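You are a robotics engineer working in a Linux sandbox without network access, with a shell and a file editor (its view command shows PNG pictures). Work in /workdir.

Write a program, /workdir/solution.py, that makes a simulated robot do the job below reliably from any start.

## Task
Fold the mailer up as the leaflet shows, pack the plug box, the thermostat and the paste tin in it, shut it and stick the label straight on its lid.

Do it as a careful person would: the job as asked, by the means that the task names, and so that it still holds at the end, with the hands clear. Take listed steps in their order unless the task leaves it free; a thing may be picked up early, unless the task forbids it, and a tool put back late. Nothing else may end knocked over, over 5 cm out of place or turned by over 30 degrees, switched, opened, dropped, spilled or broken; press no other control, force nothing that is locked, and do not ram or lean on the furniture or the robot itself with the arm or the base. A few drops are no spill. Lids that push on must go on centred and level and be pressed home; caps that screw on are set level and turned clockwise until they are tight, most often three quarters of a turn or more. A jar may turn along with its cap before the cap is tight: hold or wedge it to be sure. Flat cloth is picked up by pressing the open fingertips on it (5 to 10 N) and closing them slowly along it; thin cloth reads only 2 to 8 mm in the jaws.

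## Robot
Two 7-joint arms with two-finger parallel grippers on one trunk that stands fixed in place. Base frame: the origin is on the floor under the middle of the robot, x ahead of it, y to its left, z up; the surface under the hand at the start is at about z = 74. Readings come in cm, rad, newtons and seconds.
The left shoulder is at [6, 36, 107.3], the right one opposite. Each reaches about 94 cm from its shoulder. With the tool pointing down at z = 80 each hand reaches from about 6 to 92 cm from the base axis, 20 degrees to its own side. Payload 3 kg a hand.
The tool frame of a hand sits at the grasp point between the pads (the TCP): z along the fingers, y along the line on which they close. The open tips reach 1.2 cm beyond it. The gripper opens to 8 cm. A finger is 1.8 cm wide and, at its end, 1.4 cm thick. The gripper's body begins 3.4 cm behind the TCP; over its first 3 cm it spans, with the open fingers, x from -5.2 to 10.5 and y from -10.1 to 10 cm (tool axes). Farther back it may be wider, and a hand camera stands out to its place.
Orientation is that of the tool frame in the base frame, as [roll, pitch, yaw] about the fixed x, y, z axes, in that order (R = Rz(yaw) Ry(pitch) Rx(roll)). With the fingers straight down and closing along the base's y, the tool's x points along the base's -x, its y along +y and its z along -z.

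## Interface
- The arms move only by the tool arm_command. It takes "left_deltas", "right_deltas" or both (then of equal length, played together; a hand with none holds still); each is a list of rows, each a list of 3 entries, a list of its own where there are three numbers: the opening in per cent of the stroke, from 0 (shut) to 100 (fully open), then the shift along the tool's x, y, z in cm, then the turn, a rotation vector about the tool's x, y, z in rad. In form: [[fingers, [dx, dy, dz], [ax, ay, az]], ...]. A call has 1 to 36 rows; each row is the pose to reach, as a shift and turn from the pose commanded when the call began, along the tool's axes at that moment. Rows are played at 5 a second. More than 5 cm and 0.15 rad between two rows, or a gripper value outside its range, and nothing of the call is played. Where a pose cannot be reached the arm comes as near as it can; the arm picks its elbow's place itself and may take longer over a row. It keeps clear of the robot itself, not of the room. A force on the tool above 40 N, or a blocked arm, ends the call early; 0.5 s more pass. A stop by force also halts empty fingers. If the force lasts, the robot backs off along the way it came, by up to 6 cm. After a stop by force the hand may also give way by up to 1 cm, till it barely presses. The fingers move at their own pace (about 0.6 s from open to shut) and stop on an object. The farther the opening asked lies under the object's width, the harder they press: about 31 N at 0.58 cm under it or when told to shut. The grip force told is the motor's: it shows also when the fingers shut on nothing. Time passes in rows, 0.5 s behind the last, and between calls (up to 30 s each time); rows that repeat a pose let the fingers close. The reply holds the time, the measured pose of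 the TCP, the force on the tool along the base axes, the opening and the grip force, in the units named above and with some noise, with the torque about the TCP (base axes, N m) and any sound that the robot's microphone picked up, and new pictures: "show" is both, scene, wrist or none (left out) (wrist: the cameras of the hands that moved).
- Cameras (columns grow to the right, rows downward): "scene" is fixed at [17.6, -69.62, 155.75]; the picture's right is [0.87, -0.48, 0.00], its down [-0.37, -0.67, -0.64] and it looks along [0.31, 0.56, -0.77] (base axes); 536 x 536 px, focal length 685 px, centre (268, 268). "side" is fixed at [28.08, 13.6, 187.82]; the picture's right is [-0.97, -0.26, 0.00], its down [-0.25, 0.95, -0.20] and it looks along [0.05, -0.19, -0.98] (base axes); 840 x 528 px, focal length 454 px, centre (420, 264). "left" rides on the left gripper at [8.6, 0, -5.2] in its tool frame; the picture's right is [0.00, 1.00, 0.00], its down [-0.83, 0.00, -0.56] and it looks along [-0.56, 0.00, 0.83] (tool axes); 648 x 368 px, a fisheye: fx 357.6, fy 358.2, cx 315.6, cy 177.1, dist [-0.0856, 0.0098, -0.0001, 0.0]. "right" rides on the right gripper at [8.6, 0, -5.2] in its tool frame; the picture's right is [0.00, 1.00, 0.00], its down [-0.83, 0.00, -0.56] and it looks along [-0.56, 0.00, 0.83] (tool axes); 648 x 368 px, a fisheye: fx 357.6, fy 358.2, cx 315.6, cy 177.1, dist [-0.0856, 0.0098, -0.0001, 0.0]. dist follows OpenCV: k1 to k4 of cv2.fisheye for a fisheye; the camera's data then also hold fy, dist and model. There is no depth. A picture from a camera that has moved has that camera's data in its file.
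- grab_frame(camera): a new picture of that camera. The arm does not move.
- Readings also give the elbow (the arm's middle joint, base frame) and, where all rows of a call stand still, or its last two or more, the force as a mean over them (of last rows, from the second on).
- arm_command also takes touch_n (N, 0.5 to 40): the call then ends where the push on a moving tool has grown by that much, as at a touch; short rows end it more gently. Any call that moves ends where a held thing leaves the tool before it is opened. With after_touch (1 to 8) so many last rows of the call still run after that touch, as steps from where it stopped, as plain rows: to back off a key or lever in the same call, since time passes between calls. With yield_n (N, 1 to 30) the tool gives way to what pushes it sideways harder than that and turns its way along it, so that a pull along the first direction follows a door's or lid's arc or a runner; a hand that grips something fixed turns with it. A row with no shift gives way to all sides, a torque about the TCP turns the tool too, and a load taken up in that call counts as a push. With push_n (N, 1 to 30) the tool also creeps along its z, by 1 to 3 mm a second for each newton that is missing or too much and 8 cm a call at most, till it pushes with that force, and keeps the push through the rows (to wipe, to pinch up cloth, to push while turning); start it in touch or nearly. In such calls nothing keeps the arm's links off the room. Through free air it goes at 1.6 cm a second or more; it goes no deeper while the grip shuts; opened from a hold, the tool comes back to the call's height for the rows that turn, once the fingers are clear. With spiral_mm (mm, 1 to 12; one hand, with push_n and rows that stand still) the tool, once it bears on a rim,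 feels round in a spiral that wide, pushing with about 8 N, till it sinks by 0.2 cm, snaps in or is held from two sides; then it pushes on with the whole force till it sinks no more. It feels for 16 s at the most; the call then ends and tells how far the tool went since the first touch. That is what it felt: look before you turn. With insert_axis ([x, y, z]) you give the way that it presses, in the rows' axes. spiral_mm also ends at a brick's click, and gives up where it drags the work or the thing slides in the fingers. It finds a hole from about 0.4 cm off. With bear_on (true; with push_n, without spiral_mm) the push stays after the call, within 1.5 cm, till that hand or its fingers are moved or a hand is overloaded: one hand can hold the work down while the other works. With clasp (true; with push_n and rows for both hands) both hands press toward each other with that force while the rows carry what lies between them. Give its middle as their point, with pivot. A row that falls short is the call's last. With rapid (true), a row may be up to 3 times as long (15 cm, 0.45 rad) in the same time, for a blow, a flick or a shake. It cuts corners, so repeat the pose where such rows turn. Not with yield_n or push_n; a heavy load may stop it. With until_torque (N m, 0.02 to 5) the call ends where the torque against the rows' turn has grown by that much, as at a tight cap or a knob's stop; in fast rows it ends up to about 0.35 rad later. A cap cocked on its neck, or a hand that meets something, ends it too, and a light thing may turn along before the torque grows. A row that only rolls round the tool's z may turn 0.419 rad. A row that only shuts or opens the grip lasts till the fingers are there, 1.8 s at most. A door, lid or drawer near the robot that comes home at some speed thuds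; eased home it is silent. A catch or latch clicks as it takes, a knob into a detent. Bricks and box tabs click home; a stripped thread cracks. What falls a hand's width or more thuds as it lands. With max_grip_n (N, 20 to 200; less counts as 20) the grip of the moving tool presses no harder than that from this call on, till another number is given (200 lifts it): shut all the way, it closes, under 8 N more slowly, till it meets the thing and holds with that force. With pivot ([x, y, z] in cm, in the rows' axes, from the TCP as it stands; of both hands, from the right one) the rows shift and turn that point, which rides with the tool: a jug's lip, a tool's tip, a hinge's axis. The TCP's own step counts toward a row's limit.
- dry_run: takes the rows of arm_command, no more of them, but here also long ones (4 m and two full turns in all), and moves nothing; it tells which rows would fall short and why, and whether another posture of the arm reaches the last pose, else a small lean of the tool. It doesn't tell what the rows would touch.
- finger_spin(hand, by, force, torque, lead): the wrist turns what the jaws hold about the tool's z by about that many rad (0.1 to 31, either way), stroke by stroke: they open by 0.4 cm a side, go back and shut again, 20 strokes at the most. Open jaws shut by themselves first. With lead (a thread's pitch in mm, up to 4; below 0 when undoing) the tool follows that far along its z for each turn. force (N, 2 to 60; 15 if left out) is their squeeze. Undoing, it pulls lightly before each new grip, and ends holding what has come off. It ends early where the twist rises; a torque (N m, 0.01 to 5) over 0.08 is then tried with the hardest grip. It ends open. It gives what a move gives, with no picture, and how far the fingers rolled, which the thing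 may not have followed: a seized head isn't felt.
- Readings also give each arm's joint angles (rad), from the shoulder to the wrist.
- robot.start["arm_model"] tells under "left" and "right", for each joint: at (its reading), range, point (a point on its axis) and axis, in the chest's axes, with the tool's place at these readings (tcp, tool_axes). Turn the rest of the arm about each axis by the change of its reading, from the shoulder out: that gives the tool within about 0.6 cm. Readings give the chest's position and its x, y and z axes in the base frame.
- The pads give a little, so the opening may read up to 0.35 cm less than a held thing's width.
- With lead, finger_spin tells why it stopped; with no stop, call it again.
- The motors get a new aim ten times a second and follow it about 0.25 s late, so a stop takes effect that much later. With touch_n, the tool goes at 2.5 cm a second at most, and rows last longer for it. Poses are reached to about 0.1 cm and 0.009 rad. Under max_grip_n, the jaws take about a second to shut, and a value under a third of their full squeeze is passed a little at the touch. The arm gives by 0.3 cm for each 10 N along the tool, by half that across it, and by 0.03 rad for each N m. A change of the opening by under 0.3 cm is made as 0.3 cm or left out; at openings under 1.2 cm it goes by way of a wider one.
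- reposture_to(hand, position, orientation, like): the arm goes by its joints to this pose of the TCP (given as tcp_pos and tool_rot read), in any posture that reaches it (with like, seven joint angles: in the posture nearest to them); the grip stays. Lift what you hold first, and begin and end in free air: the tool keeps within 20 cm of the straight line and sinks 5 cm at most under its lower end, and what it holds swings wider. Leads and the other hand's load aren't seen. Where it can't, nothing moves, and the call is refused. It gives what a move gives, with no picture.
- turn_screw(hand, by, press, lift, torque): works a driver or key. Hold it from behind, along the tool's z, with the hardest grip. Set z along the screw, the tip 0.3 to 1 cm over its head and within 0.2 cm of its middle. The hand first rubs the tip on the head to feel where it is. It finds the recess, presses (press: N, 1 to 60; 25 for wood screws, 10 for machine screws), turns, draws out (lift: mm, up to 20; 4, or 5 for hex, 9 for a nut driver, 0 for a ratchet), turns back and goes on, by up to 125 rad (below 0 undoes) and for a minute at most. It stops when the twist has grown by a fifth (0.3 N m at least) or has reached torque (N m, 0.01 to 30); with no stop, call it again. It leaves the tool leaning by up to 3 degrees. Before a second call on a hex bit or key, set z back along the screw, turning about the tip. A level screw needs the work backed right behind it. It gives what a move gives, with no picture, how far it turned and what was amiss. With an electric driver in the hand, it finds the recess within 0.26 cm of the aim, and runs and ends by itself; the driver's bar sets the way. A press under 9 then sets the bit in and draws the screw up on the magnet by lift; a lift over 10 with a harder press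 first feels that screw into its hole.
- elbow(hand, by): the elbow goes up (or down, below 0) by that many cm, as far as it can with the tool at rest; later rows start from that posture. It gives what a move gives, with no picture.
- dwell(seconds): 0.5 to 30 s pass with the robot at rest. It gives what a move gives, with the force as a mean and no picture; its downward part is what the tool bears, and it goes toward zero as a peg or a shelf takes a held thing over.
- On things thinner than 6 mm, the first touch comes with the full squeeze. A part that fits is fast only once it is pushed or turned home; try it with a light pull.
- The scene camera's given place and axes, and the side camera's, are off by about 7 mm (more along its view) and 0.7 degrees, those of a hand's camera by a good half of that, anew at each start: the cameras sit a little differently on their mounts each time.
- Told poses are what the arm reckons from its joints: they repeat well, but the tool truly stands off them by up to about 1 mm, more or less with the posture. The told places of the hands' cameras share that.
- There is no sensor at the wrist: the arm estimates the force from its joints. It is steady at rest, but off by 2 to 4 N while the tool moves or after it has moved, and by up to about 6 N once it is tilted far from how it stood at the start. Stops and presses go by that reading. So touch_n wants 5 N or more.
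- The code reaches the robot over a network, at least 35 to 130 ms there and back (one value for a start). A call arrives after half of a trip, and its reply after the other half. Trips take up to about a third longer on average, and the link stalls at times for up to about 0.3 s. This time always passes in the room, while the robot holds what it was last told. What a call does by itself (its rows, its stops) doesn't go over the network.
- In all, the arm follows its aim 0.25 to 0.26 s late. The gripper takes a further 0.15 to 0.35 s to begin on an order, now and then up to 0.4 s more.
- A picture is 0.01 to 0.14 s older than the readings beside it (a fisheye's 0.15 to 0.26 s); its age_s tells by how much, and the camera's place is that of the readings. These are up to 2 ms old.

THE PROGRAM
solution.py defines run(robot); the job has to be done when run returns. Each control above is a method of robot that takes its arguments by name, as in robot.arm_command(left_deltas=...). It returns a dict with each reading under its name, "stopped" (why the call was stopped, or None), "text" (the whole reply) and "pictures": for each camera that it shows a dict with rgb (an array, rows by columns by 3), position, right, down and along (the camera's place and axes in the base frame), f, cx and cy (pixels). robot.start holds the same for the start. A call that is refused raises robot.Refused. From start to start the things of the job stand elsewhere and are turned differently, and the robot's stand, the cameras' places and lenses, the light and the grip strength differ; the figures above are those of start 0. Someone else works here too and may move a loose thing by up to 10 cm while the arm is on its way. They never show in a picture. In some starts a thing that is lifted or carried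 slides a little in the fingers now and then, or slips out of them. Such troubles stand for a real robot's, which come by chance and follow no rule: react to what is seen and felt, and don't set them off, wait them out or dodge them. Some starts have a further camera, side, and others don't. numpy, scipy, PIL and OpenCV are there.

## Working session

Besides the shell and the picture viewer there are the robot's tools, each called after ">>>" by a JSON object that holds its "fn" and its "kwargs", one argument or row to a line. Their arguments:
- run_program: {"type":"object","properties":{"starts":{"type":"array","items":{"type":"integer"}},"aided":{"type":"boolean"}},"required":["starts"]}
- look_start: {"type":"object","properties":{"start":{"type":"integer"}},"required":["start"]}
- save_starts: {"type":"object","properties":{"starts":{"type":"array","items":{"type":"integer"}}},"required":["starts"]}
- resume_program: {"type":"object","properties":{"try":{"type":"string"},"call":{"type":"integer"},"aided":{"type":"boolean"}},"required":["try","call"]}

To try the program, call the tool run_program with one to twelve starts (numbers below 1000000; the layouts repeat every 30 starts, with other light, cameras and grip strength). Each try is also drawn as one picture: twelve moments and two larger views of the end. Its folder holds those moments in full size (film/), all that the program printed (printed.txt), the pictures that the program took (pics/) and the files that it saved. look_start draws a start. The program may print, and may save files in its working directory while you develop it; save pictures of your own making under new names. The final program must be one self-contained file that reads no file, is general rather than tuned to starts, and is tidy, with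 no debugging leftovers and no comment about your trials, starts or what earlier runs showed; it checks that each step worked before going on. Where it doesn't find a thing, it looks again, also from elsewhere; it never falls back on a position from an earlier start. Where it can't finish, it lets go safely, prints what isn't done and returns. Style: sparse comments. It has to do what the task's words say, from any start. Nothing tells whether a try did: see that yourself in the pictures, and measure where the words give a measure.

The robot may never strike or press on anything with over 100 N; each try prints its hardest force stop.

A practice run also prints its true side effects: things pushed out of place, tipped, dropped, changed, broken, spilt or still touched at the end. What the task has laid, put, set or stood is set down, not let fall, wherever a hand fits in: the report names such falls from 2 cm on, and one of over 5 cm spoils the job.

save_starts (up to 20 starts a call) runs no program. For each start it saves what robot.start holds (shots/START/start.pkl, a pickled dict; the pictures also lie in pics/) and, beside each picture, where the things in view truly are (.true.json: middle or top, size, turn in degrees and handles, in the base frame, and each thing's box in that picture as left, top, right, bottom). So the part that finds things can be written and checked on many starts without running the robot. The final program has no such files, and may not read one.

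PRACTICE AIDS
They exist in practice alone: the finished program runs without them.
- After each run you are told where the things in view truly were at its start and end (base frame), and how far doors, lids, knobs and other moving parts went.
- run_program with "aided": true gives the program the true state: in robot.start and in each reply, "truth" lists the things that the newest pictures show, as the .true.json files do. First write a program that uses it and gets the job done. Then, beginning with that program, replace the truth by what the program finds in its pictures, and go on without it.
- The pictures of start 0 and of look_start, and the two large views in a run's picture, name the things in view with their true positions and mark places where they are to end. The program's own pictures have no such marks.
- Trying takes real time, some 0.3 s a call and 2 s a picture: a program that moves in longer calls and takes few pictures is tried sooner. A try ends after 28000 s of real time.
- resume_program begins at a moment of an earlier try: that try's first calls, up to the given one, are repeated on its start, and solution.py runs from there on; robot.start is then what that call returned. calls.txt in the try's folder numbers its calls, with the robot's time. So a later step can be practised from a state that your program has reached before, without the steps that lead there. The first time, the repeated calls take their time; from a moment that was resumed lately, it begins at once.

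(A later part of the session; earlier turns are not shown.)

```bash
cd /workdir; wc -l src/*.py dev/*.py; cat mk all rs
```

```text
   314 src/a_core.py
   221 src/b_rig.py
   302 src/c_eye.py
   845 src/d_job.py
    98 dev/aid.py
    99 dev/base.py
    61 dev/chk.py
    19 dev/col.py
    20 dev/col2.py
    28 dev/e1.py
    32 dev/e2.py
    23 dev/e3.py
    29 dev/e4.py
    41 dev/e5.py
    33 dev/e6.py
    32 dev/e7.py
    35 dev/e8.py
    41 dev/e9.py
    41 dev/f1.py
    27 dev/f2.py
    25 dev/f3.py
    22 dev/f4.py
    17 dev/f5.py
    23 dev/g1.py
    12 dev/g2.py
     4 dev/g3.py
    13 dev/g4.py
    18 dev/g5.py
    21 dev/g6.py
    12 dev/gap.py
    26 dev/geo.py
    10 dev/h1.py
     6 dev/h10.py
    11 dev/h2.py
    11 dev/h3.py
    10 dev/h4.py
     8 dev/h5.py
    10 dev/h6.py
    17 dev/h7.py
    13 dev/h8.py
    10 dev/h9.py
    25 dev/l1.py
    46 dev/l2.py
    44 dev/l3.py
    19 dev/l4.py
     7 dev/l5.py
     8 dev/lab.py
    24 dev/layouts.py
    12 dev/lerr.py
    21 dev/m1.py
   115 dev/mock.py
    16 dev/outl.py
    10 dev/p1.py
    22 dev/p2.py
     7 dev/p3.py
     9 dev/q1.py
    22 dev/r1.py
     6 dev/r2.py
    22 dev/res.py
    12 dev/s1.py
    10 dev/s2.py
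    18 dev/s3.py
     5 dev/s4.py
    10 dev/sheet.py
    64 dev/srch.py
    36 dev/state.py
    23 dev/sw.py
     5 dev/t1.py
    14 dev/t2.py
    16 dev/t3.py
    17 dev/v1.py
    19 dev/vis.py
  3324 total
#!/bin/bash
# mk part [mock args]: builds solution.py from src + dev/aid.py + dev/part.py
cd /workdir; p=$1; shift; cat src/[a-y]_*.py dev/aid.py dev/$p.py > solution.py; [ $# -gt 0 ] && python dev/mock.py "$@" | grep -i mock; true
#!/bin/bash
# all PART [starts]: mock on many layouts
cd /workdir; ./mk $1; shift; L=${@:-$(seq 0 29)}
echo $L | tr ' ' '\n' | xargs -P2 -I{} sh -c 'OMP_NUM_THREADS=1 python dev/mock.py {} > /tmp/m{}.txt 2>&1'; for n in $L; do grep -E '^mock|Error|File' /tmp/m$n.txt | cut -c6-${W:-400}; done
#!/bin/bash
# rs PART RUN:K ... : solution.py for resuming
cd /workdir; p=$1; shift; [ $# -gt 0 ] && python dev/res.py "$@"; cat src/[a-y]_*.py dev/aid.py dev/state.py dev/$p.py > solution.py; python -c "import solution"
```

```bash
cd /workdir; cat src/a_core.py
```

```text
"""Folds a roll-end mailer, packs it, shuts it and labels it. Lengths in cm, fold angles in degrees."""
import re
from itertools import product

import cv2
import numpy as np
from scipy.spatial import cKDTree
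from scipy.spatial.transform import Rotation

TABLE = 74.0
TIP, HEEL = 1.22, -0.55
HANDS = ('left', 'right')
OTHER = {'left': 'right', 'right': 'left'}
SIDE = {'left': -1, 'right': 1}
EX, EY, EZ = np.eye(3)


class Failed(Exception):
    pass


# ---------------------------------------------------------------- geometry

def vec(*a):
    return np.array(a, float)


def unit(v):
    return np.asarray(v, float) / np.linalg.norm(v)


def sin(deg):
    return np.sin(np.radians(deg))


def cos(deg):
    return np.cos(np.radians(deg))


def wrap(deg, period=360):
    return (deg + period / 2) % period - period / 2


def span(a, b, step):
    return np.linspace(a, b, max(1, int(np.ceil(abs(b - a) / step))) + 1)


def rotvec(T):
    return cv2.Rodrigues(T[:3, :3].copy())[0].ravel()


def shift(*p):
    T = np.eye(4)
    T[:3, 3] = np.hstack(p)
    return T


def turn(axis, deg, about=(0, 0, 0)):
    T = np.eye(4)
    T[:3, :3] = cv2.Rodrigues(unit(axis) * np.radians(deg))[0]
    T[:3, 3] = about - T[:3, :3] @ about
    return T


def inv(T):
    out = np.eye(4)
    out[:3, :3] = T[:3, :3].T
    out[:3, 3] = -T[:3, :3].T @ T[:3, 3]
    return out


def apply(T, points):
    return np.asarray(points, float) @ T[:3, :3].T + T[:3, 3]


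def on_table(x, y, yaw):
    return shift(x, y, TABLE) @ turn(EZ, yaw)


def yaw_of(T):
    return np.degrees(np.arctan2(T[1, 0], T[0, 0]))


def tool(point, z, x, at=(0, 0, 0)):
    """The tool pose with these z and x axes that puts its own point `at` on `point`."""
    z = unit(z)
    x = unit(x - z * np.dot(x, z))
    T = np.eye(4)
    T[:3, :3] = np.column_stack([x, np.cross(z, x), z])
    T[:3, 3] = point - T[:3, :3] @ at
    return T


def between(A, B, step=4.0, angle=8.0):
    """Poses on the straight way from A (left out) to B."""
    r, d = rotvec(inv(A) @ B), B[:3, 3] - A[:3, 3]
    n = max(1, int(np.ceil(max(np.linalg.norm(d) / step, np.degrees(np.linalg.norm(r)) / angle) - 1e-6)))
    out = []
    for k in range(1, n + 1):
        T = shift(d * k / n) @ A
        T[:3, :3] = A[:3, :3] @ cv2.Rodrigues(r * k / n)[0]
        out.append(T)
    return out


def dense(start, poses, step=4.0, angle=7.5):
    out = [start]
    for T in poses:
        out += between(out[-1], T, step, angle)
    return out[1:]


def mirrored(T, s):
    """A tool pose for the mailer's right side (s = 1) or its mirror image on the left (s = -1)."""
    return np.diag([s, 1, 1, 1.0]) @ T @ np.diag([1, s, 1, 1.0])


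# ---------------------------------------------------------------- the mailer
# Its frame: origin on the table under the floor's middle, x along the walls with the ears, y toward the lid.

CARD = 0.3
HALF_X, HALF_Y, WALL, LID, TUCK = 9.33, 6.15, 6.5, 11.98, 5.87


def _panels():
    def both(half):
        return half + [(-x, y) for x, y in half[::-1]]

    ear = [(9, 6.5), (14.7, 6.7), (14.7, 10.9), (12.2, 12.25), (9, 12.4)]
    wing = [(8.22, 13), (9.7, 13.4), (11.2, 14.5), (12.6, 16.1), (13.8, 18.15), (13.8, 22.05), (8.22, 24.02)]
    table = {
        'floor': (None, (0, 0), EX, both([(HALF_X, -HALF_Y), (HALF_X, HALF_Y)])),
        'front': ('floor', (0, -HALF_Y), -EX, both([(9, -12.65), (9, -HALF_Y)])),
        'back': ('floor', (0, HALF_Y), EX, both([(9, HALF_Y), (9, 12.65)])),
        'lid': ('back', (0, 12.65), EX, both([(8.22, 12.65), (8.22, 24.63)])),
        'tuck': ('lid', (0, 24.63), EX, both([(7.72, 24.63), (7.7, 28.7), (7.15, 29.95), (5.8, 30.6)])),
    }
    for side, s in SIDE.items():
        for name, parent, x, outline in (
                ('front ear', 'front', 9, [(x, -y) for x, y in ear]),
                ('back ear', 'back', 9, ear),
                ('wing', 'lid', 8.22, wing),
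                ('outer', 'floor', HALF_X, [(HALF_X, -6.2), (15.83, -6.2), (15.83, 6.2), (HALF_X, 6.2)]),
                ('top', side + ' outer', 15.83, [(15.83, -5.9), (16.52, -5.8), (16.52, 5.8), (15.83, 5.9)]),
                ('inner', side + ' top', 16.52, [(16.52, -5.8), (22.95, -5.5), (22.95, 5.5), (16.52, 5.8)])):
            table[f'{side} {name}'] = (parent, (s * x, 0), -s * EY, [(s * x, y) for x, y in outline])
    return {name: (parent, vec(*hinge, CARD / 2), axis, np.array([(x, y, CARD / 2) for x, y in outline]))
            for name, (parent, hinge, axis, outline) in table.items()}


PANELS = _panels()


def panel_frames(folds):
    """For each panel the motion that takes it from the flat blank to its folded place."""
    frames = {None: np.eye(4)}
    for name, (parent, hinge, axis, _) in PANELS.items():
        frames[name] = frames[parent] @ turn(axis, folds.get(name, 0), hinge)
    del frames[None]
    return frames


# ---------------------------------------------------------------- the arms

class Arm:
    """Kinematics of one arm, to tell beforehand which ways it can go."""

    def __init__(self, start, hand):
        model = start['arm_model'][hand]
        chest = shift(start['chest position'])
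        chest[:3, :3] = np.array(start['chest axes']).T
        self.q0 = np.array(model['at'])
        self.low, self.high = np.array(model['range']).T
        points, axes = apply(chest, model['point']), np.array([chest[:3, :3] @ unit(a) for a in model['axis']])
        self.lines = np.stack([points, axes], -1)
        self.twists = np.array([(turn(a, 90, p) - turn(a, -90, p)) / 2 for p, a in zip(points, axes)])
        self.tool0 = chest @ shift(model['tcp'])
        self.tool0[:3, :3] = chest[:3, :3] @ np.array(model['tool_axes']).T
        self.side = SIDE[hand]

    def forward(self, q):
        """The tool's pose, and a point on each joint's axis and its direction."""
        angles = (q - self.q0)[:, None, None]
        frames = np.eye(4) + np.sin(angles) * self.twists + (1 - np.cos(angles)) * (self.twists @ self.twists)
        for i in range(1, 7):
            frames[i] = frames[i - 1] @ frames[i]
        points, axes = (frames[:, :3, :3] @ self.lines).T
        return frames[6] @ self.tool0, points.T + frames[:, :3, 3], axes.T

    def jacobian(self, q):
        T, points, axes = self.forward(q)
        return T, np.vstack([np.cross(axes, T[:3, 3] - points).T / 30, axes.T])

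    def solve(self, goal, q):
        """The joint angles that reach the goal with the least change from q, or None."""
        low, high = self.low + 0.05, self.high - 0.05
        for _ in range(20):
            T, J = self.jacobian(q)
            error = np.r_[(goal[:3, 3] - T[:3, 3]) / 30, rotvec(goal @ inv(T))]
            if np.abs(error).max() < 0.002:
                return q
            free = np.ones(7)
            for _ in range(2):
                step = (J * free).T @ np.linalg.solve(J * free @ J.T + 1e-3 * np.eye(6), error)
                free = free * ~((q + step < low) | (q + step > high))
            q = np.clip(q + step * min(1, 0.3 / (np.abs(step).max() + 1e-9)), low, high)
        return None

    def swivel(self, q):
        """How far the elbow is swung outward from its highest place."""
        shoulder, _, _, elbow, wrist, _, _ = self.forward(q)[1]
        line = unit(wrist - shoulder)
        left = unit(np.cross(EZ, line))
        return np.degrees(np.arctan2(-self.side * left @ (elbow - shoulder), np.cross(line, left) @ (elbow - shoulder)))

    def swing(self, q, steps):
        """The postures through which the elbow swings by so many steps, either way, with the tool at rest; or None."""
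        out, goal, ahead = [q], self.forward(q)[0], np.eye(7)[2] * steps
        for _ in range(abs(steps)):
            null = np.linalg.svd(self.jacobian(q)[1])[2][-1]
            ahead = 0.3 * null * np.sign(null @ ahead)
            q = self.solve(goal, q + ahead)
            if q is None or np.linalg.norm(q - out[-1] - ahead) > 0.1:
                return None
            out.append(q)
        return out[1:]

    def courses(self, q, T, parts):
        """Ways through parts (poses, swings that may follow them), each as all its postures and those of each swing."""
        if not parts:
            yield [], []
            return
        poses, choices = parts[0]
        passed = self.follow(dense(T, poses, 8, 15), q)
        for steps in choices if passed else ():
            swung = self.swing(passed[-1], steps)
            if swung is not None:
                for postures, swings in self.courses((passed + swung)[-1], poses[-1], parts[1:]):
                    yield passed + swung + postures, [swung] + swings

    def follow(self, poses, q):
        """Joint angles along a dense way, or None."""
        out = []
        for T in poses:
            q = self.solve(T, q)
            if q is None:
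                return None
            out.append(q)
        return out

    def balls(self, q):
        """Spheres (x, y, z, r) round the arm, from the elbow to the flange."""
        T, points, axes = self.forward(q)
        elbow, wrist, cover = points[3], points[4], axes[5] * self.side * np.sign(self.lines[5, 1, 1])
        ahead = unit(np.sign(axes[4] @ (wrist - elbow)) * axes[4])
        out = [(*elbow, 8.5), (*(elbow + points[1]) / 2, 8)]
        out += [(*(wrist - ahead * d), 6.2) for d in (0, 20, 26, 32, 38)]
        out += [(*(wrist - ahead * d + cover * c), 5) for d, c in ((0, 7.5), (7, 8), (14, 6.5), (20, 4))]
        out += [(*(T[:3, 3] - d * T[:3, 2]), 5) for d in (13, 17, 21, 25)]
        return np.array(out)


def hand_boxes(opening):
    """Boxes (low corner, high corner) round the gripper in its tool frame; the fingers come first."""
    g = opening / 25
    fingers = [((-0.9, g, HEEL), (0.9, g + 1.45, TIP)), ((-1.05, g, -1.5), (1.05, g + 2.05, HEEL)),
               ((-1.05, g, -3.4), (1.05, g + 2.65, -1.5))]
    fingers += [((a[0], -b[1], a[2]), (b[0], -a[1], b[2])) for a, b in fingers]
    return np.array(fingers + [((-2, -10.2, -5), (2, 10.2, -3.4)), ((-3.1, -10.2, -10.4), (3.1, 10.2, -5)),
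                               ((-5.2, -1.5, -9), (-2, 1.5, -5.3)), ((7, -1.4, -7.6), (10.5, 1.4, -4)),
                               ((3, -0.7, -9.6), (7.5, 0.7, -6.6))])


def box_points(boxes, gap):
    out = []
    for low, high in boxes:
        grid = np.stack(np.meshgrid(*[span(a, b, gap) for a, b in zip(low, high)]), -1).reshape(-1, 3)
        out.append(grid[((grid == low) | (grid == high)).any(1)])
    return np.vstack(out)


HAND_BOXES = np.array([*hand_boxes(100), ((-4.2, -4.2, -29), (4.2, 4.2, -10.4))])
HAND = box_points(HAND_BOXES, 2)


def box_distance(points, boxes):
    """Signed distance of each point from the nearest box."""
    d = np.maximum(boxes[:, 0].T[..., None] - points.T[:, None], points.T[:, None] - boxes[:, 1].T[..., None]).copy()
    return (np.sqrt((np.maximum(d, 0) ** 2).sum(0)) + np.minimum(d.max(0), 0)).min(0)


def leaning(azimuth, lean, spin):
    """The tool's turn when it leans toward that azimuth; at spin 0 its camera is on top."""
    d = vec(cos(azimuth), sin(azimuth), 0)
    return tool(vec(0, 0, 0), -d * sin(lean) - EZ * cos(lean), -d * cos(lean) + EZ * sin(lean)) @ turn(EZ, spin)


def outer_face(name, gap=0.25):
    outline = PANELS[name][3][:, :2].astype(np.float32)
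    grid = np.stack(np.meshgrid(*map(span, outline.min(0), outline.max(0), (gap, gap))), -1).reshape(-1, 2)
    return np.array([(x, y, 0) for x, y in grid if cv2.pointPolygonTest(outline, (float(x), float(y)), True) > -0.01])


FACES = {name: outer_face(name) for name in PANELS}


def against(R, name, point, folds):
    """The tool, turned by R, with its shut fingers just touching a panel's outer face, their tip over that point."""
    F = panel_frames(folds)[name]
    face, fingers = apply(F, FACES[name]), hand_boxes(0)[:6]
    T = shift(apply(F, (*point, -7))) @ R @ shift(0, 0, -TIP)
    for _ in range(16):
        T = shift(F[:3, 2] * box_distance(apply(inv(T), face), fingers).min()) @ T
    return T
```

```bash
cd /workdir; cat src/b_rig.py
```

```text
# ---------------------------------------------------------------- moving

class Stopped(Failed):
    pass


def upright(T):
    """The nearest pose with the fingers straight down."""
    axis = np.cross(T[:3, 2], -EZ)
    if np.linalg.norm(axis) < 1e-4:
        return T.copy()
    return turn(axis, np.degrees(np.arccos(np.clip(-T[2, 2], -1, 1))), T[:3, 3]) @ T


def raised(T, z):
    return shift(0, 0, max(0, z - T[2, 3])) @ T


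def back_off(T, d):
    return T @ shift(0, 0, -d)


def ball_gap(A, B):
    """The room between two arms, but for that between their last links, which no posture changes."""
    gaps = np.linalg.norm(A[:, None, :3] - B[:, :3], axis=2) - A[:, 3:] - B[:, 3]
    return min(gaps[:-4].min(), gaps[:, :-4].min())


SWINGS = 0, 2, -2, 4, -4, 7, -7, 10, -10


class Rig:
    """The robot with absolute poses (4 x 4, base frame) for rows. `obstacles` gives points to keep clear of."""

    def __init__(self, robot, obstacles):
        self.robot, self.reply, self.obstacles = robot, robot.start, obstacles
        self.arms = {h: Arm(robot.start, h) for h in HANDS}
        self.aim = {h: self.pose(h) for h in HANDS}
        self.strained, self.bearing, self.heard = set(), {}, ''
        self.opening = {h: 100.0 if self.width(h) > 7.5 else 12.5 * self.width(h) for h in HANDS}

    def pose(self, hand):
        T = shift(self.reply[hand + '_tcp_pos'])
        T[:3, :3] = Rotation.from_euler('xyz', self.reply[hand + '_tool_rot']).as_matrix()
        return T

    def joints(self, hand):
        return np.array(self.reply[hand + '_joint angles'])

    def width(self, hand):
        return self.reply[hand + '_grip_width']

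    def force(self, hand):
        return np.array(self.reply[hand + '_wrist_force'])

    def picture(self, camera):
        return self.robot.grab_frame(camera=camera)['pictures'][camera]

    def wait(self, seconds):
        self.reply = self.robot.dwell(seconds=seconds)

    def play(self, rows, retries=3, **options):
        """Plays rows (pose, opening) of one hand or both, in as few calls as may be, and goes on after a mere jolt."""
        count = max(map(len, rows.values()))
        rows = {h: r + r[-1:] * (count - len(r)) for h, r in rows.items()}
        self.bearing = {h: force for h, force in self.bearing.items() if h not in rows}
        if 'push_n' in options:
            self.strained |= set(rows)
        done = 0
        while done < count:
            local = {h: [(inv(self.aim[h]) @ T, g) for T, g in r[done:done + 36]] for h, r in rows.items()}
            n = min(next((i for i, (D, _) in enumerate(r) if i and np.trace(D) < 1.8), len(r)) for r in local.values())
            deltas = {h + '_deltas': [[float(g), D[:3, 3].tolist(), rotvec(D).tolist()] for D, g in r[:n]]
                      for h, r in local.items()}
            self.reply = self.robot.arm_command(**deltas, **options)
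            self.heard += ''.join(re.findall('heard:.*', self.reply['text']))
            stop = self.reply['stopped'] or ''.join(re.findall('.*short.*', self.reply['text']))
            row = re.search(r'row (\d+) \((\w+) hand\)', stop)
            done += min(n, int(row[1])) if row else n
            for h, r in rows.items():
                self.aim[h], self.opening[h] = r[max(0, done - 1)]
            for h in HANDS:
                eased = np.linalg.norm((self.aim[h] - self.pose(h))[:3, 3]) > 0.3 + 0.04 * np.linalg.norm(self.force(h))
                if self.reply['stopped'] or h in rows and (stop or eased or 'push_n' in options):
                    self.aim[h] = self.pose(h)
            if retries and row and ('its limit' in stop or 'held thing left' in stop and self.width(row[2]) > CARD / 2):
                for h, force in self.bearing.items():
                    self.bear(h, force)
                return self.play({h: self.rows(h, r[max(0, done - 1):], 0.6) for h, r in rows.items()}, retries - 1, **options)
            if stop:
                raise Stopped(stop)
        if options.get('bear_on'):
            self.bearing.update(dict.fromkeys(rows, options['push_n']))

    def rows(self, hand, way, step=4.0, angle=7.5):
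        """A way is a list of poses or of (pose, opening); the opening changes evenly toward each."""
        out = [(self.aim[hand], self.opening[hand])]
        for goal in way:
            T0, g0 = out[-1]
            T, g = goal if isinstance(goal, tuple) else (goal, g0)
            poses = between(T0, T, step, angle)
            out += [(P, g0 + (g - g0) * (k + 1) / len(poses)) for k, P in enumerate(poses)]
        return out[1:]

    def go(self, hand, way, step=4.0, angle=7.5, **options):
        self.play({hand: self.rows(hand, way, step, angle)}, **options)

    def touch(self, hand, way, step, force=5):
        """Goes along the way till the hand meets something, and tells whether it did."""
        try:
            self.go(hand, way, step, touch_n=force)
        except Stopped as stop:
            if 'changed by' not in str(stop):
                raise
            return True
        return False

    def push(self, hand, way, force, direction, step=4.0, **options):
        self.go(hand, way, step, push_n=force, insert_axis=(direction @ self.aim[hand][:3, :3]).tolist(), **options)

    def grip(self, hand, opening, **options):
        self.play({hand: [(self.aim[hand], opening)] * 3}, **options)

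    def bear(self, hand, force):
        """Presses straight down, and keeps pressing while the other hand works."""
        self.push(hand, [self.aim[hand]] * 10, force, -EZ, bear_on=True)

    def relax(self, hand):
        """Lifts a hand that has pressed: only in free air does its reading tell where the robot is aiming it."""
        if hand in self.strained:
            self.go(hand, [shift(0, 0, 3) @ self.aim[hand]], step=1)
            self.aim[hand] = self.pose(hand)
            self.strained.remove(hand)

    def leads(self, hand, goal, height):
        """Ways over `height` to the goal, and how much room each lacks round the hand."""
        T0 = self.aim[hand]
        points = np.vstack([self.obstacles(), apply(self.aim[OTHER[hand]], HAND[::3])])

        def room(poses):
            return min(box_distance(apply(inv(T), points), HAND_BOXES).min() for T in poses)

        enough = min(2, room([T0, goal]) - 0.3)
        for long, top, (cut, rise) in product((False, True), (height, height + 7, height + 14), ((0, 8), (0.25, 8), (0, 0))):
            A, B = upright(raised(T0, top)), upright(raised(goal, top))
            swing = wrap(yaw_of(B) - yaw_of(A))
            swing -= 360 * np.sign(swing) * long
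            over = [shift(t * (B[:3, 3] - A[:3, 3])) @ turn(EZ, t * swing, A[:3, 3]) @ A for t in span(cut, 1 - cut, 0.25)]
            ends = [raised(T, min(top, T[2, 3] + rise, TABLE + 18 if cut else top)) for T in (T0, goal)]
            lead = ends[:1] + over + ends[1:] + [goal]
            yield lead, max(0, enough - room(dense(T0, lead, 3, 15)))

    def cost(self, hand, postures, spread):
        """How ill a course suits the arm. With `spread` its elbow is wanted well out, to leave room for the other."""
        arm, other = self.arms[hand], self.arms[OTHER[hand]].balls(self.joints(OTHER[hand]))
        gap, q = min(ball_gap(arm.balls(q), other) for q in postures[::-2]), postures[-1]
        off = max(0, abs(arm.swivel(q) - 27) / 15 - 1) if spread else max(0, -25 - arm.swivel(q)) / 15
        return max(0, 4 - gap) / 2 + max(0, abs(q[2]) - 1.1) + off

    def route(self, hand, way, height, spread=False):
        """Stages (poses, postures to swing through) that lead to the way's first pose so that the arm can go on along it."""
        best, choice, tried = np.inf, None, 0
        for lead, lack in self.leads(hand, way[0], height):
            if lack > best - 0.1:
                continue
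            parts = [(lead[:2], (0, 4, -4, 8, -8)), (lead[2:-2], SWINGS), (lead[-2:] + way[1:], (0,))]
            for postures, swung in self.arms[hand].courses(self.joints(hand), self.aim[hand], parts):
                cost, tried = lack + self.cost(hand, postures, spread), tried + 1
                if cost < best - 0.05:
                    best, choice = cost, list(zip((lead[:2], lead[2:-2], lead[-2:]), swung))
                if best < lack + 0.01 * tried:
                    break
            if best < 0.01 * tried:
                break
        return choice

    def travel(self, hand, way, height, opening=None, spread=False):
        """Goes to the first pose of a way, in a posture that suits the rest of it."""
        self.relax(hand)
        stages = self.route(hand, way, height, spread)
        if stages is None:
            raise Failed(f'the {hand} arm cannot reach there')
        due = []
        for k, (poses, swung) in enumerate(stages):
            due += [T if opening is None or not k else (T, opening) for T in poses]
            if swung or k == len(stages) - 1:
                self.go(hand, due, step=4.8)
                due = []
            for q in swung[::-3][::-1]:
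                self.reposture(hand, self.aim[hand], q)
        self.prepare(hand, way, spread)

    def prepare(self, hand, way, spread=False):
        """Swings the elbow, where the hand stands, if another posture suits the way better."""
        best, choice = np.inf, []
        parts = [([self.aim[hand]], SWINGS), (way, (0,))]
        for postures, (swung, _) in self.arms[hand].courses(self.joints(hand), self.aim[hand], parts):
            cost = self.cost(hand, postures, spread)
            if cost < best - 0.2:
                best, choice = cost, swung
            if best < 0.2:
                break
        for q in choice[::-2][::-1]:
            self.reposture(hand, self.aim[hand], q)

    def reposture(self, hand, T, q):
        try:
            self.reply = self.robot.reposture_to(hand=hand, position=T[:3, 3].tolist(), like=list(map(float, q)),
                                                 orientation=Rotation.from_matrix(T[:3, :3]).as_euler('xyz').tolist())
            self.aim[hand] = T
        except self.robot.Refused:
            pass

    def rest(self, hand):
        """Takes a hand up and out of the other's way, and unwinds its shoulder if that has turned right round."""
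        if abs(self.joints(hand)[2]) > 1.6:
            self.travel(hand, [tool(vec(57, -42 * SIDE[hand], TABLE + 36), -EZ, -EX)], TABLE + 30)
            self.reposture(hand, self.aim[hand], (0, 0, 0, 2.1, 0, 1, 0))
        self.travel(hand, [tool(vec(42, -42 * SIDE[hand], TABLE + 34), -EZ, -EX)], TABLE + 30)
```

```bash
cd /workdir; cat src/c_eye.py
```

```text
# ---------------------------------------------------------------- seeing

CAMERA = tool(vec(8.6, 0, -5.2), vec(-0.56, 0, 0.83), EY)
BALL = np.array([unit(p) for p in box_points([((-1, -1, -1), (1, 1, 1))], 1)])


def viewpoint(target, azimuth, tilt, distance):
    """The tool pose from which its camera looks down on the target, tilted that far toward the azimuth."""
    d = vec(cos(azimuth), sin(azimuth), 0)
    along = -d * sin(tilt) - EZ * cos(tilt)
    return tool(target - distance * along, along, np.cross(-d, along)) @ inv(CAMERA)


def nudge(x):
    T = shift(x[:3])
    T[:3, :3] = cv2.Rodrigues(np.radians(x[3:]))[0]
    return T


def ramp(values, low, high):
    return np.clip((values - low) / (high - low), 0, 1)


def slab(outline, low, high):
    return np.vstack([np.c_[outline[:, :2], np.full(len(outline), z)] for z in (low, high)])


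SLABS = {name: slab(panel[3], 0, CARD) for name, panel in PANELS.items()}


def mailer_solids(box, folds):
    return [apply(box @ F, SLABS[name]) for name, F in panel_frames(folds).items()]


class Camera:
    """What is learnt of a hand's camera: how it sits on its mount, and the colour it gives the table."""

    def __init__(self):
        self.mount, self.table = np.eye(4), None


class View:
    """A picture from a hand's camera. `blocks` are convex solids that may hide what lies behind them."""

    def __init__(self, picture, camera, blocks):
        self.lens, self.camera, self.blocks = picture, camera, blocks
        self.told = shift(picture['position'])
        self.told[:3, :3] = np.column_stack([picture[axis] for axis in ('right', 'down', 'along')])
        self.log = np.log(cv2.GaussianBlur(np.float32(picture['rgb']), (0, 0), 0.8) + 8)
        self.clear = np.float32(picture['rgb'].max(2) > 1)
        for block in blocks:
            near = self.local(block)
            if near[:, 2].max() > 1:
                corners = near[cv2.convexHull(self.flat(near), returnPoints=False)[:, 0]]
                corners[:, 2] = np.maximum(corners[:, 2], 1)
                rim = np.linspace(corners, np.roll(corners, -1, 0), 8, axis=1).reshape(-1, 3)
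                cv2.fillPoly(self.clear, [np.int32(self.pixels(rim))], 0)
        self.clear = cv2.erode(self.clear, np.ones((9, 9), np.uint8), borderValue=0)

    def local(self, points):
        return apply(inv(self.told @ self.camera.mount), points)

    @staticmethod
    def flat(local):
        return np.float32(local[:, :2] / np.maximum(local[:, 2:], 1))

    def pixels(self, local):
        c, r = self.lens, np.hypot(local[..., 0], local[..., 1]) + 1e-9
        t = np.minimum(np.arctan2(r, local[..., 2]), 1.5)
        scale = t * np.polyval([*c['dist'][::-1], 1], t * t) / r
        return np.stack([c['cx'] + c['f'] * scale * local[..., 0], c['cy'] + c['fy'] * scale * local[..., 1]], -1) - 0.5

    def project(self, points):
        return self.pixels(self.local(points))

    @staticmethod
    def sample(image, pixels):
        return cv2.remap(image, np.float32(pixels), None, cv2.INTER_LINEAR)

    def plan(self, image, grid):
        """The image at these points of the room, and which of them it shows."""
        pixels = self.project(grid)
        return self.sample(image, pixels), self.sample(self.clear, pixels) > 0.99

    def tint(self):
        """Log colours against those of the table."""
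        return self.log - self.camera.table

    def card(self):
        red, green, blue = cv2.split(self.tint())
        return ramp(red - blue, 0.05, 0.4) * ramp(red - green, 0, 0.06)

    def hues(self):
        red, green, blue = cv2.split(self.tint())
        return {'red': ramp(red - green - np.maximum(green - blue, 0), 0.08, 0.25), 'steel': ramp(blue - red, 0, 0.1),
                'yellow': ramp(2 * green - red - blue, 0.12, 0.32), 'dark': ramp(-green, 0.2, 0.7)}

    def outline(self, solids, gap=0.5):
        """Points on the silhouette of convex solids, each as two of their corners and a share of the way between."""
        flat = self.flat(self.local(np.vstack(solids)))
        first = np.cumsum([0] + [len(s) for s in solids])
        hulls = [a + cv2.convexHull(flat[a:b], returnPoints=False)[:, 0] for a, b in zip(first, first[1:])]
        i, j = np.hstack(hulls), np.hstack([np.roll(h, -1) for h in hulls])
        count = np.int32(np.linalg.norm(flat[j] - flat[i], axis=1) * 30 / gap + 0.5)
        share = np.hstack([(np.arange(n) + 0.5) / n for n in count if n])
        i, j = np.repeat(i, count), np.repeat(j, count)
        along = flat[j] - flat[i]
        outward = along[:, ::-1] * (1, -1) / np.linalg.norm(along, axis=1)[:, None]
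        free = np.ones(len(i), bool)
        for reach in (0.003, 0.015):
            probe = flat[i] + share[:, None] * along + reach * outward
            for h in hulls:
                side, offset = np.roll(flat[h], -1, 0) - flat[h], probe[:, None] - flat[h]
                free &= (side[:, 0] * offset[..., 1] - side[:, 1] * offset[..., 0]).min(1) < 0
        return i[free], j[free], share[free, None]

    def edges(self, image, solids, reach):
        """Where the image steps down near the solids' silhouette: the points, their normals and the steps' places."""
        i, j, share = self.outline(solids)
        corners = np.vstack(solids)
        points = corners[i] + share * (corners[j] - corners[i])
        pixels = self.project(points)
        along = self.project(points + 0.01 * (corners[j] - corners[i])) - pixels
        along /= np.linalg.norm(along, axis=1)[:, None] + 1e-12
        normal = along[:, ::-1] * (1, -1)
        offsets = np.arange(-reach - 4, reach + 5)
        lines = pixels[:, None] + offsets[:, None] * normal[:, None]
        profile = np.mean([self.sample(image, lines + k * along[:, None]) for k in (-2, 0, 2)], 0)
        seen = self.sample(self.clear, lines).min(1) > 0.99
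        windows = np.lib.stride_tricks.sliding_window_view(profile, 9, axis=1)
        steps = windows @ vec(1, 1, 1, 1, 0, -1, -1, -1, -1) / 4
        best = (steps - 0.2 * np.abs(offsets[4:-4]) / reach).argmax(1)
        window = windows[np.arange(len(best)), best]
        high, low = window[:, :2].mean(1), window[:, -2:].mean(1)
        fine = ramp(window, low[:, None], np.maximum(high, low + 0.1)[:, None]).sum(1) - 4.5
        found = seen & (high - low > 0.4)
        place = (pixels * normal).sum(1) + offsets[4 + best] + fine
        return (i[found], j[found], share[found], normal[found], place[found]), seen.sum()


def fit(views, images, model, start, spread, reaches=(14, 8, 4, 3)):
    """Fits the numbers of a model, which gives convex solids, to its edges in the views.

    Returns them, their standard errors and the share of the silhouette that was found in its place."""
    x = start = np.array(start, float)
    for reach in reaches:
        solids = model(x)
        marks, seen = zip(*(view.edges(image, solids, reach) for view, image in zip(views, images)))

        def misses(x):
            corners = np.vstack(model(x))
            return np.hstack([(view.project(corners[i] + share * (corners[j] - corners[i])) * normal).sum(1) - place
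                              for view, (i, j, share, normal, place) in zip(views, marks)])

        for _ in range(3):
            miss = misses(x)
            J = np.column_stack([misses(x + 0.01 * step) - miss for step in np.eye(len(x))]) / 0.01
            for _ in range(4):
                weight = 0.2 / (1 + (miss / (0.3 * reach)) ** 2)
                H = J.T @ (J * weight[:, None]) + np.diag(np.power(spread, -2.0))
                step = -np.linalg.solve(H, J.T @ (weight * miss) + (x - start) / np.square(spread))
                x, miss = x + step, miss + J @ step
    return x, np.sqrt(np.diag(np.linalg.inv(H))), (np.abs(misses(x)) < 2).sum() / max(1, sum(seen))


def table_grid(low, high, z, pitch):
    xs, ys = np.meshgrid(np.arange(low[0], high[0], pitch), np.arange(low[1], high[1], pitch), indexing='ij')
    return np.stack([xs, ys, np.full_like(xs, TABLE + z)], -1)


def mosaic(views, images, grid):
    """The mean of what the views show at these points, and how many of them show each."""
    plans = [view.plan(image, grid) for view, image in zip(views, images)]
    count = np.sum([seen for _, seen in plans], 0)
    total = np.sum([(plan.T * seen.T).T for plan, seen in plans], 0)
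    return np.float32((total.T / np.maximum(count, 1).T).T), count


def stencil(polygons, yaw, radius, pitch):
    n = int(radius / pitch)
    out = np.zeros((2 * n + 1, 2 * n + 1), np.uint8)
    for polygon in polygons:
        points = apply(turn(EZ, yaw), polygon)[:, 1::-1] / pitch + n
        cv2.fillConvexPoly(out, np.int32(np.round(points * 16)), 1, shift=4)
    return np.float32(out)


def best_match(layers, stencils, yaws, grid):
    """The score and the pose at which the stencils, a function of the yaw, best match these layers of a plan."""
    best = -np.inf, None
    for yaw in yaws:
        score = sum(cv2.matchTemplate(layer, pattern, cv2.TM_CCORR) for layer, pattern in zip(layers, stencils(yaw)))
        k = np.unravel_index(score.argmax(), score.shape) + (np.array(grid.shape[:2]) - score.shape) // 2
        if score.max() > best[0]:
            best = score.max(), on_table(*grid[k[0], k[1], :2], yaw)
    return best


def learn_table_colour(view):
    """The table is the commonest colour where the things lie, once the brown card is left out."""
    plan, seen = view.plan(view.log, table_grid((47, -45), (75, 52), 0, 0.5))
    colours = plan[seen]
    colours = colours[colours[:, 1] > np.median(colours[:, 1]) - 0.4]
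    warmth = colours[:, 0] - colours[:, 2]
    view.camera.table = np.median(colours[np.abs(warmth - np.percentile(warmth, 25)) < 0.06], 0)


def spot_blank(views):
    """The flat blank's pose, roughly, wherever it lies."""
    grid = table_grid((-5, -65), (115, 85), CARD, 0.5)
    card, count = mosaic(views, [view.card() for view in views], grid)
    middle = vec(0, 8, 0)

    def stencils(yaw):
        inside = stencil([panel[3] - middle for panel in PANELS.values()], yaw, 30, 0.5)
        return [(2 * inside - cv2.dilate(inside, np.ones((11, 11)))) / inside.sum()]

    score, pose = best_match([np.float32((2 * card - 1) * (count > 0))], stencils, range(0, 360, 4), grid)
    return pose @ shift(-middle), score


def disc(radius):
    return np.array([(radius * cos(a), radius * sin(a), 0) for a in range(0, 360, 10)])


def oblong(left, right, near, far):
    return np.array([(left, near, 0), (right, near, 0), (right, far, 0), (left, far, 0)])


# For each thing the height of its top and its patches there: a hue, an area and its surround, and their weights.
LOOKS = {
    'plug box': (1.8, [('red', oblong(-2.25, 0.25, -5.25, 5.25), oblong(-3, 1, -6, 6), 0.7, -0.7),
                       ('steel', oblong(0.25, 2.25, -5.25, 5.25), oblong(-0.5, 3, -6, 6), 0.4, -0.4)]),
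    'paste tin': (2.4, [('yellow', disc(2.45), disc(3.2), 1, -1)]),
    'thermostat': (2.45, [('yellow', disc(1.8), disc(2.7), 2, -4), ('steel', disc(2.6), disc(3.2), 0.4, -0.4)]),
    'label': (7.5, [('dark', oblong(-3.8, 3.8, -1.5, 5.7), oblong(-5, 5, -1.5, 6.9), -1, 1)]),
}


def spot(name, view, low, high):
    """The score and the pose of the best match for a thing within this part of the table."""
    height, patches = LOOKS[name]
    hues = view.hues()
    yaws = range(0, 360, 5) if name in ('plug box', 'label') else [-90]

    def stencils(yaw):
        for _, area, surround, weight, counterweight in patches:
            inner = stencil([area], yaw, 9, pitch)
            outer = stencil([surround], yaw, 9, pitch) - inner
            yield inner * (weight / inner.sum()) + outer * (counterweight / outer.sum())

    for pitch in (0.25, 0.07):
        grid = table_grid(np.subtract(low, 9), np.add(high, 9), height, pitch)
        layers = [np.multiply(*view.plan(hues[hue], grid)) for hue, *_ in patches]
        score, pose = best_match(layers, stencils, yaws, grid)
        low, high = pose[:2, 3] - 0.8, pose[:2, 3] + 0.8
        yaws = yaw_of(pose) + np.arange(-4, 4.1, 0.5) if len(yaws) > 1 else yaws
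    if name == 'plug box' and yaw_of(pose) > 0:
        pose = pose @ turn(EZ, 180)
    return score, pose


def calibrate(views, box):
    """Finds the flat blank's pose together with the way that the cameras sit on their mounts."""
    cameras = list(dict.fromkeys(view.camera for view in views))

    def model(x):
        for camera, numbers in zip(cameras, x[3:].reshape(-1, 6)):
            camera.mount = nudge(numbers)
        return mailer_solids(on_table(*x[:3]), {})

    start = np.r_[box[:2, 3], yaw_of(box), np.zeros(6 * len(cameras))]
    spread = np.r_[3, 3, 10, np.full(6 * len(cameras), 0.4)]
    x, _, share = fit(views, [view.card() for view in views], model, start, spread, (20, 12, 6, 3, 3))
    return on_table(*x[:3]), share


def track(view, box, folds):
    """The pose and the folds of the mailer near those given, and the share of its outline that was seen there."""
    names = list(folds)

    def model(x):
        return mailer_solids(on_table(*x[:3]), dict(zip(names, x[3:])))

    start = np.r_[box[:2, 3], yaw_of(box), list(folds.values())]
    x, _, share = fit([view], [view.card()], model, start, np.r_[1, 1, 3, np.full(len(names), 4)])
    return on_table(*x[:3]), dict(zip(names, x[3:])), share


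def table_edges(views):
    """The x of the table's near edge and the y of its left one, by its dark rim."""
    grid = table_grid((20, -45), (70, 85), 0, 0.2)
    light, count = mosaic(views, [view.tint()[..., 1] for view in views], grid)
    light = np.ma.array(light, mask=count == 0)
    ahead = np.ma.median(light[:, :480], 1).filled(-9)
    rim = np.minimum(ahead[:-12], ahead[12:]) - np.where(ahead > -9, ahead, 9)[6:-6]
    near = 6 + rim[:160].argmax()
    across = np.ma.median(light[near + 15:near + 90], 0).filled(-9)
    left = 440 + np.argmax(across[440:] < across[430:-10] - 0.4)
    return grid[near, 0, 0] - 0.5, grid[0, left, 1] + 0.8
```

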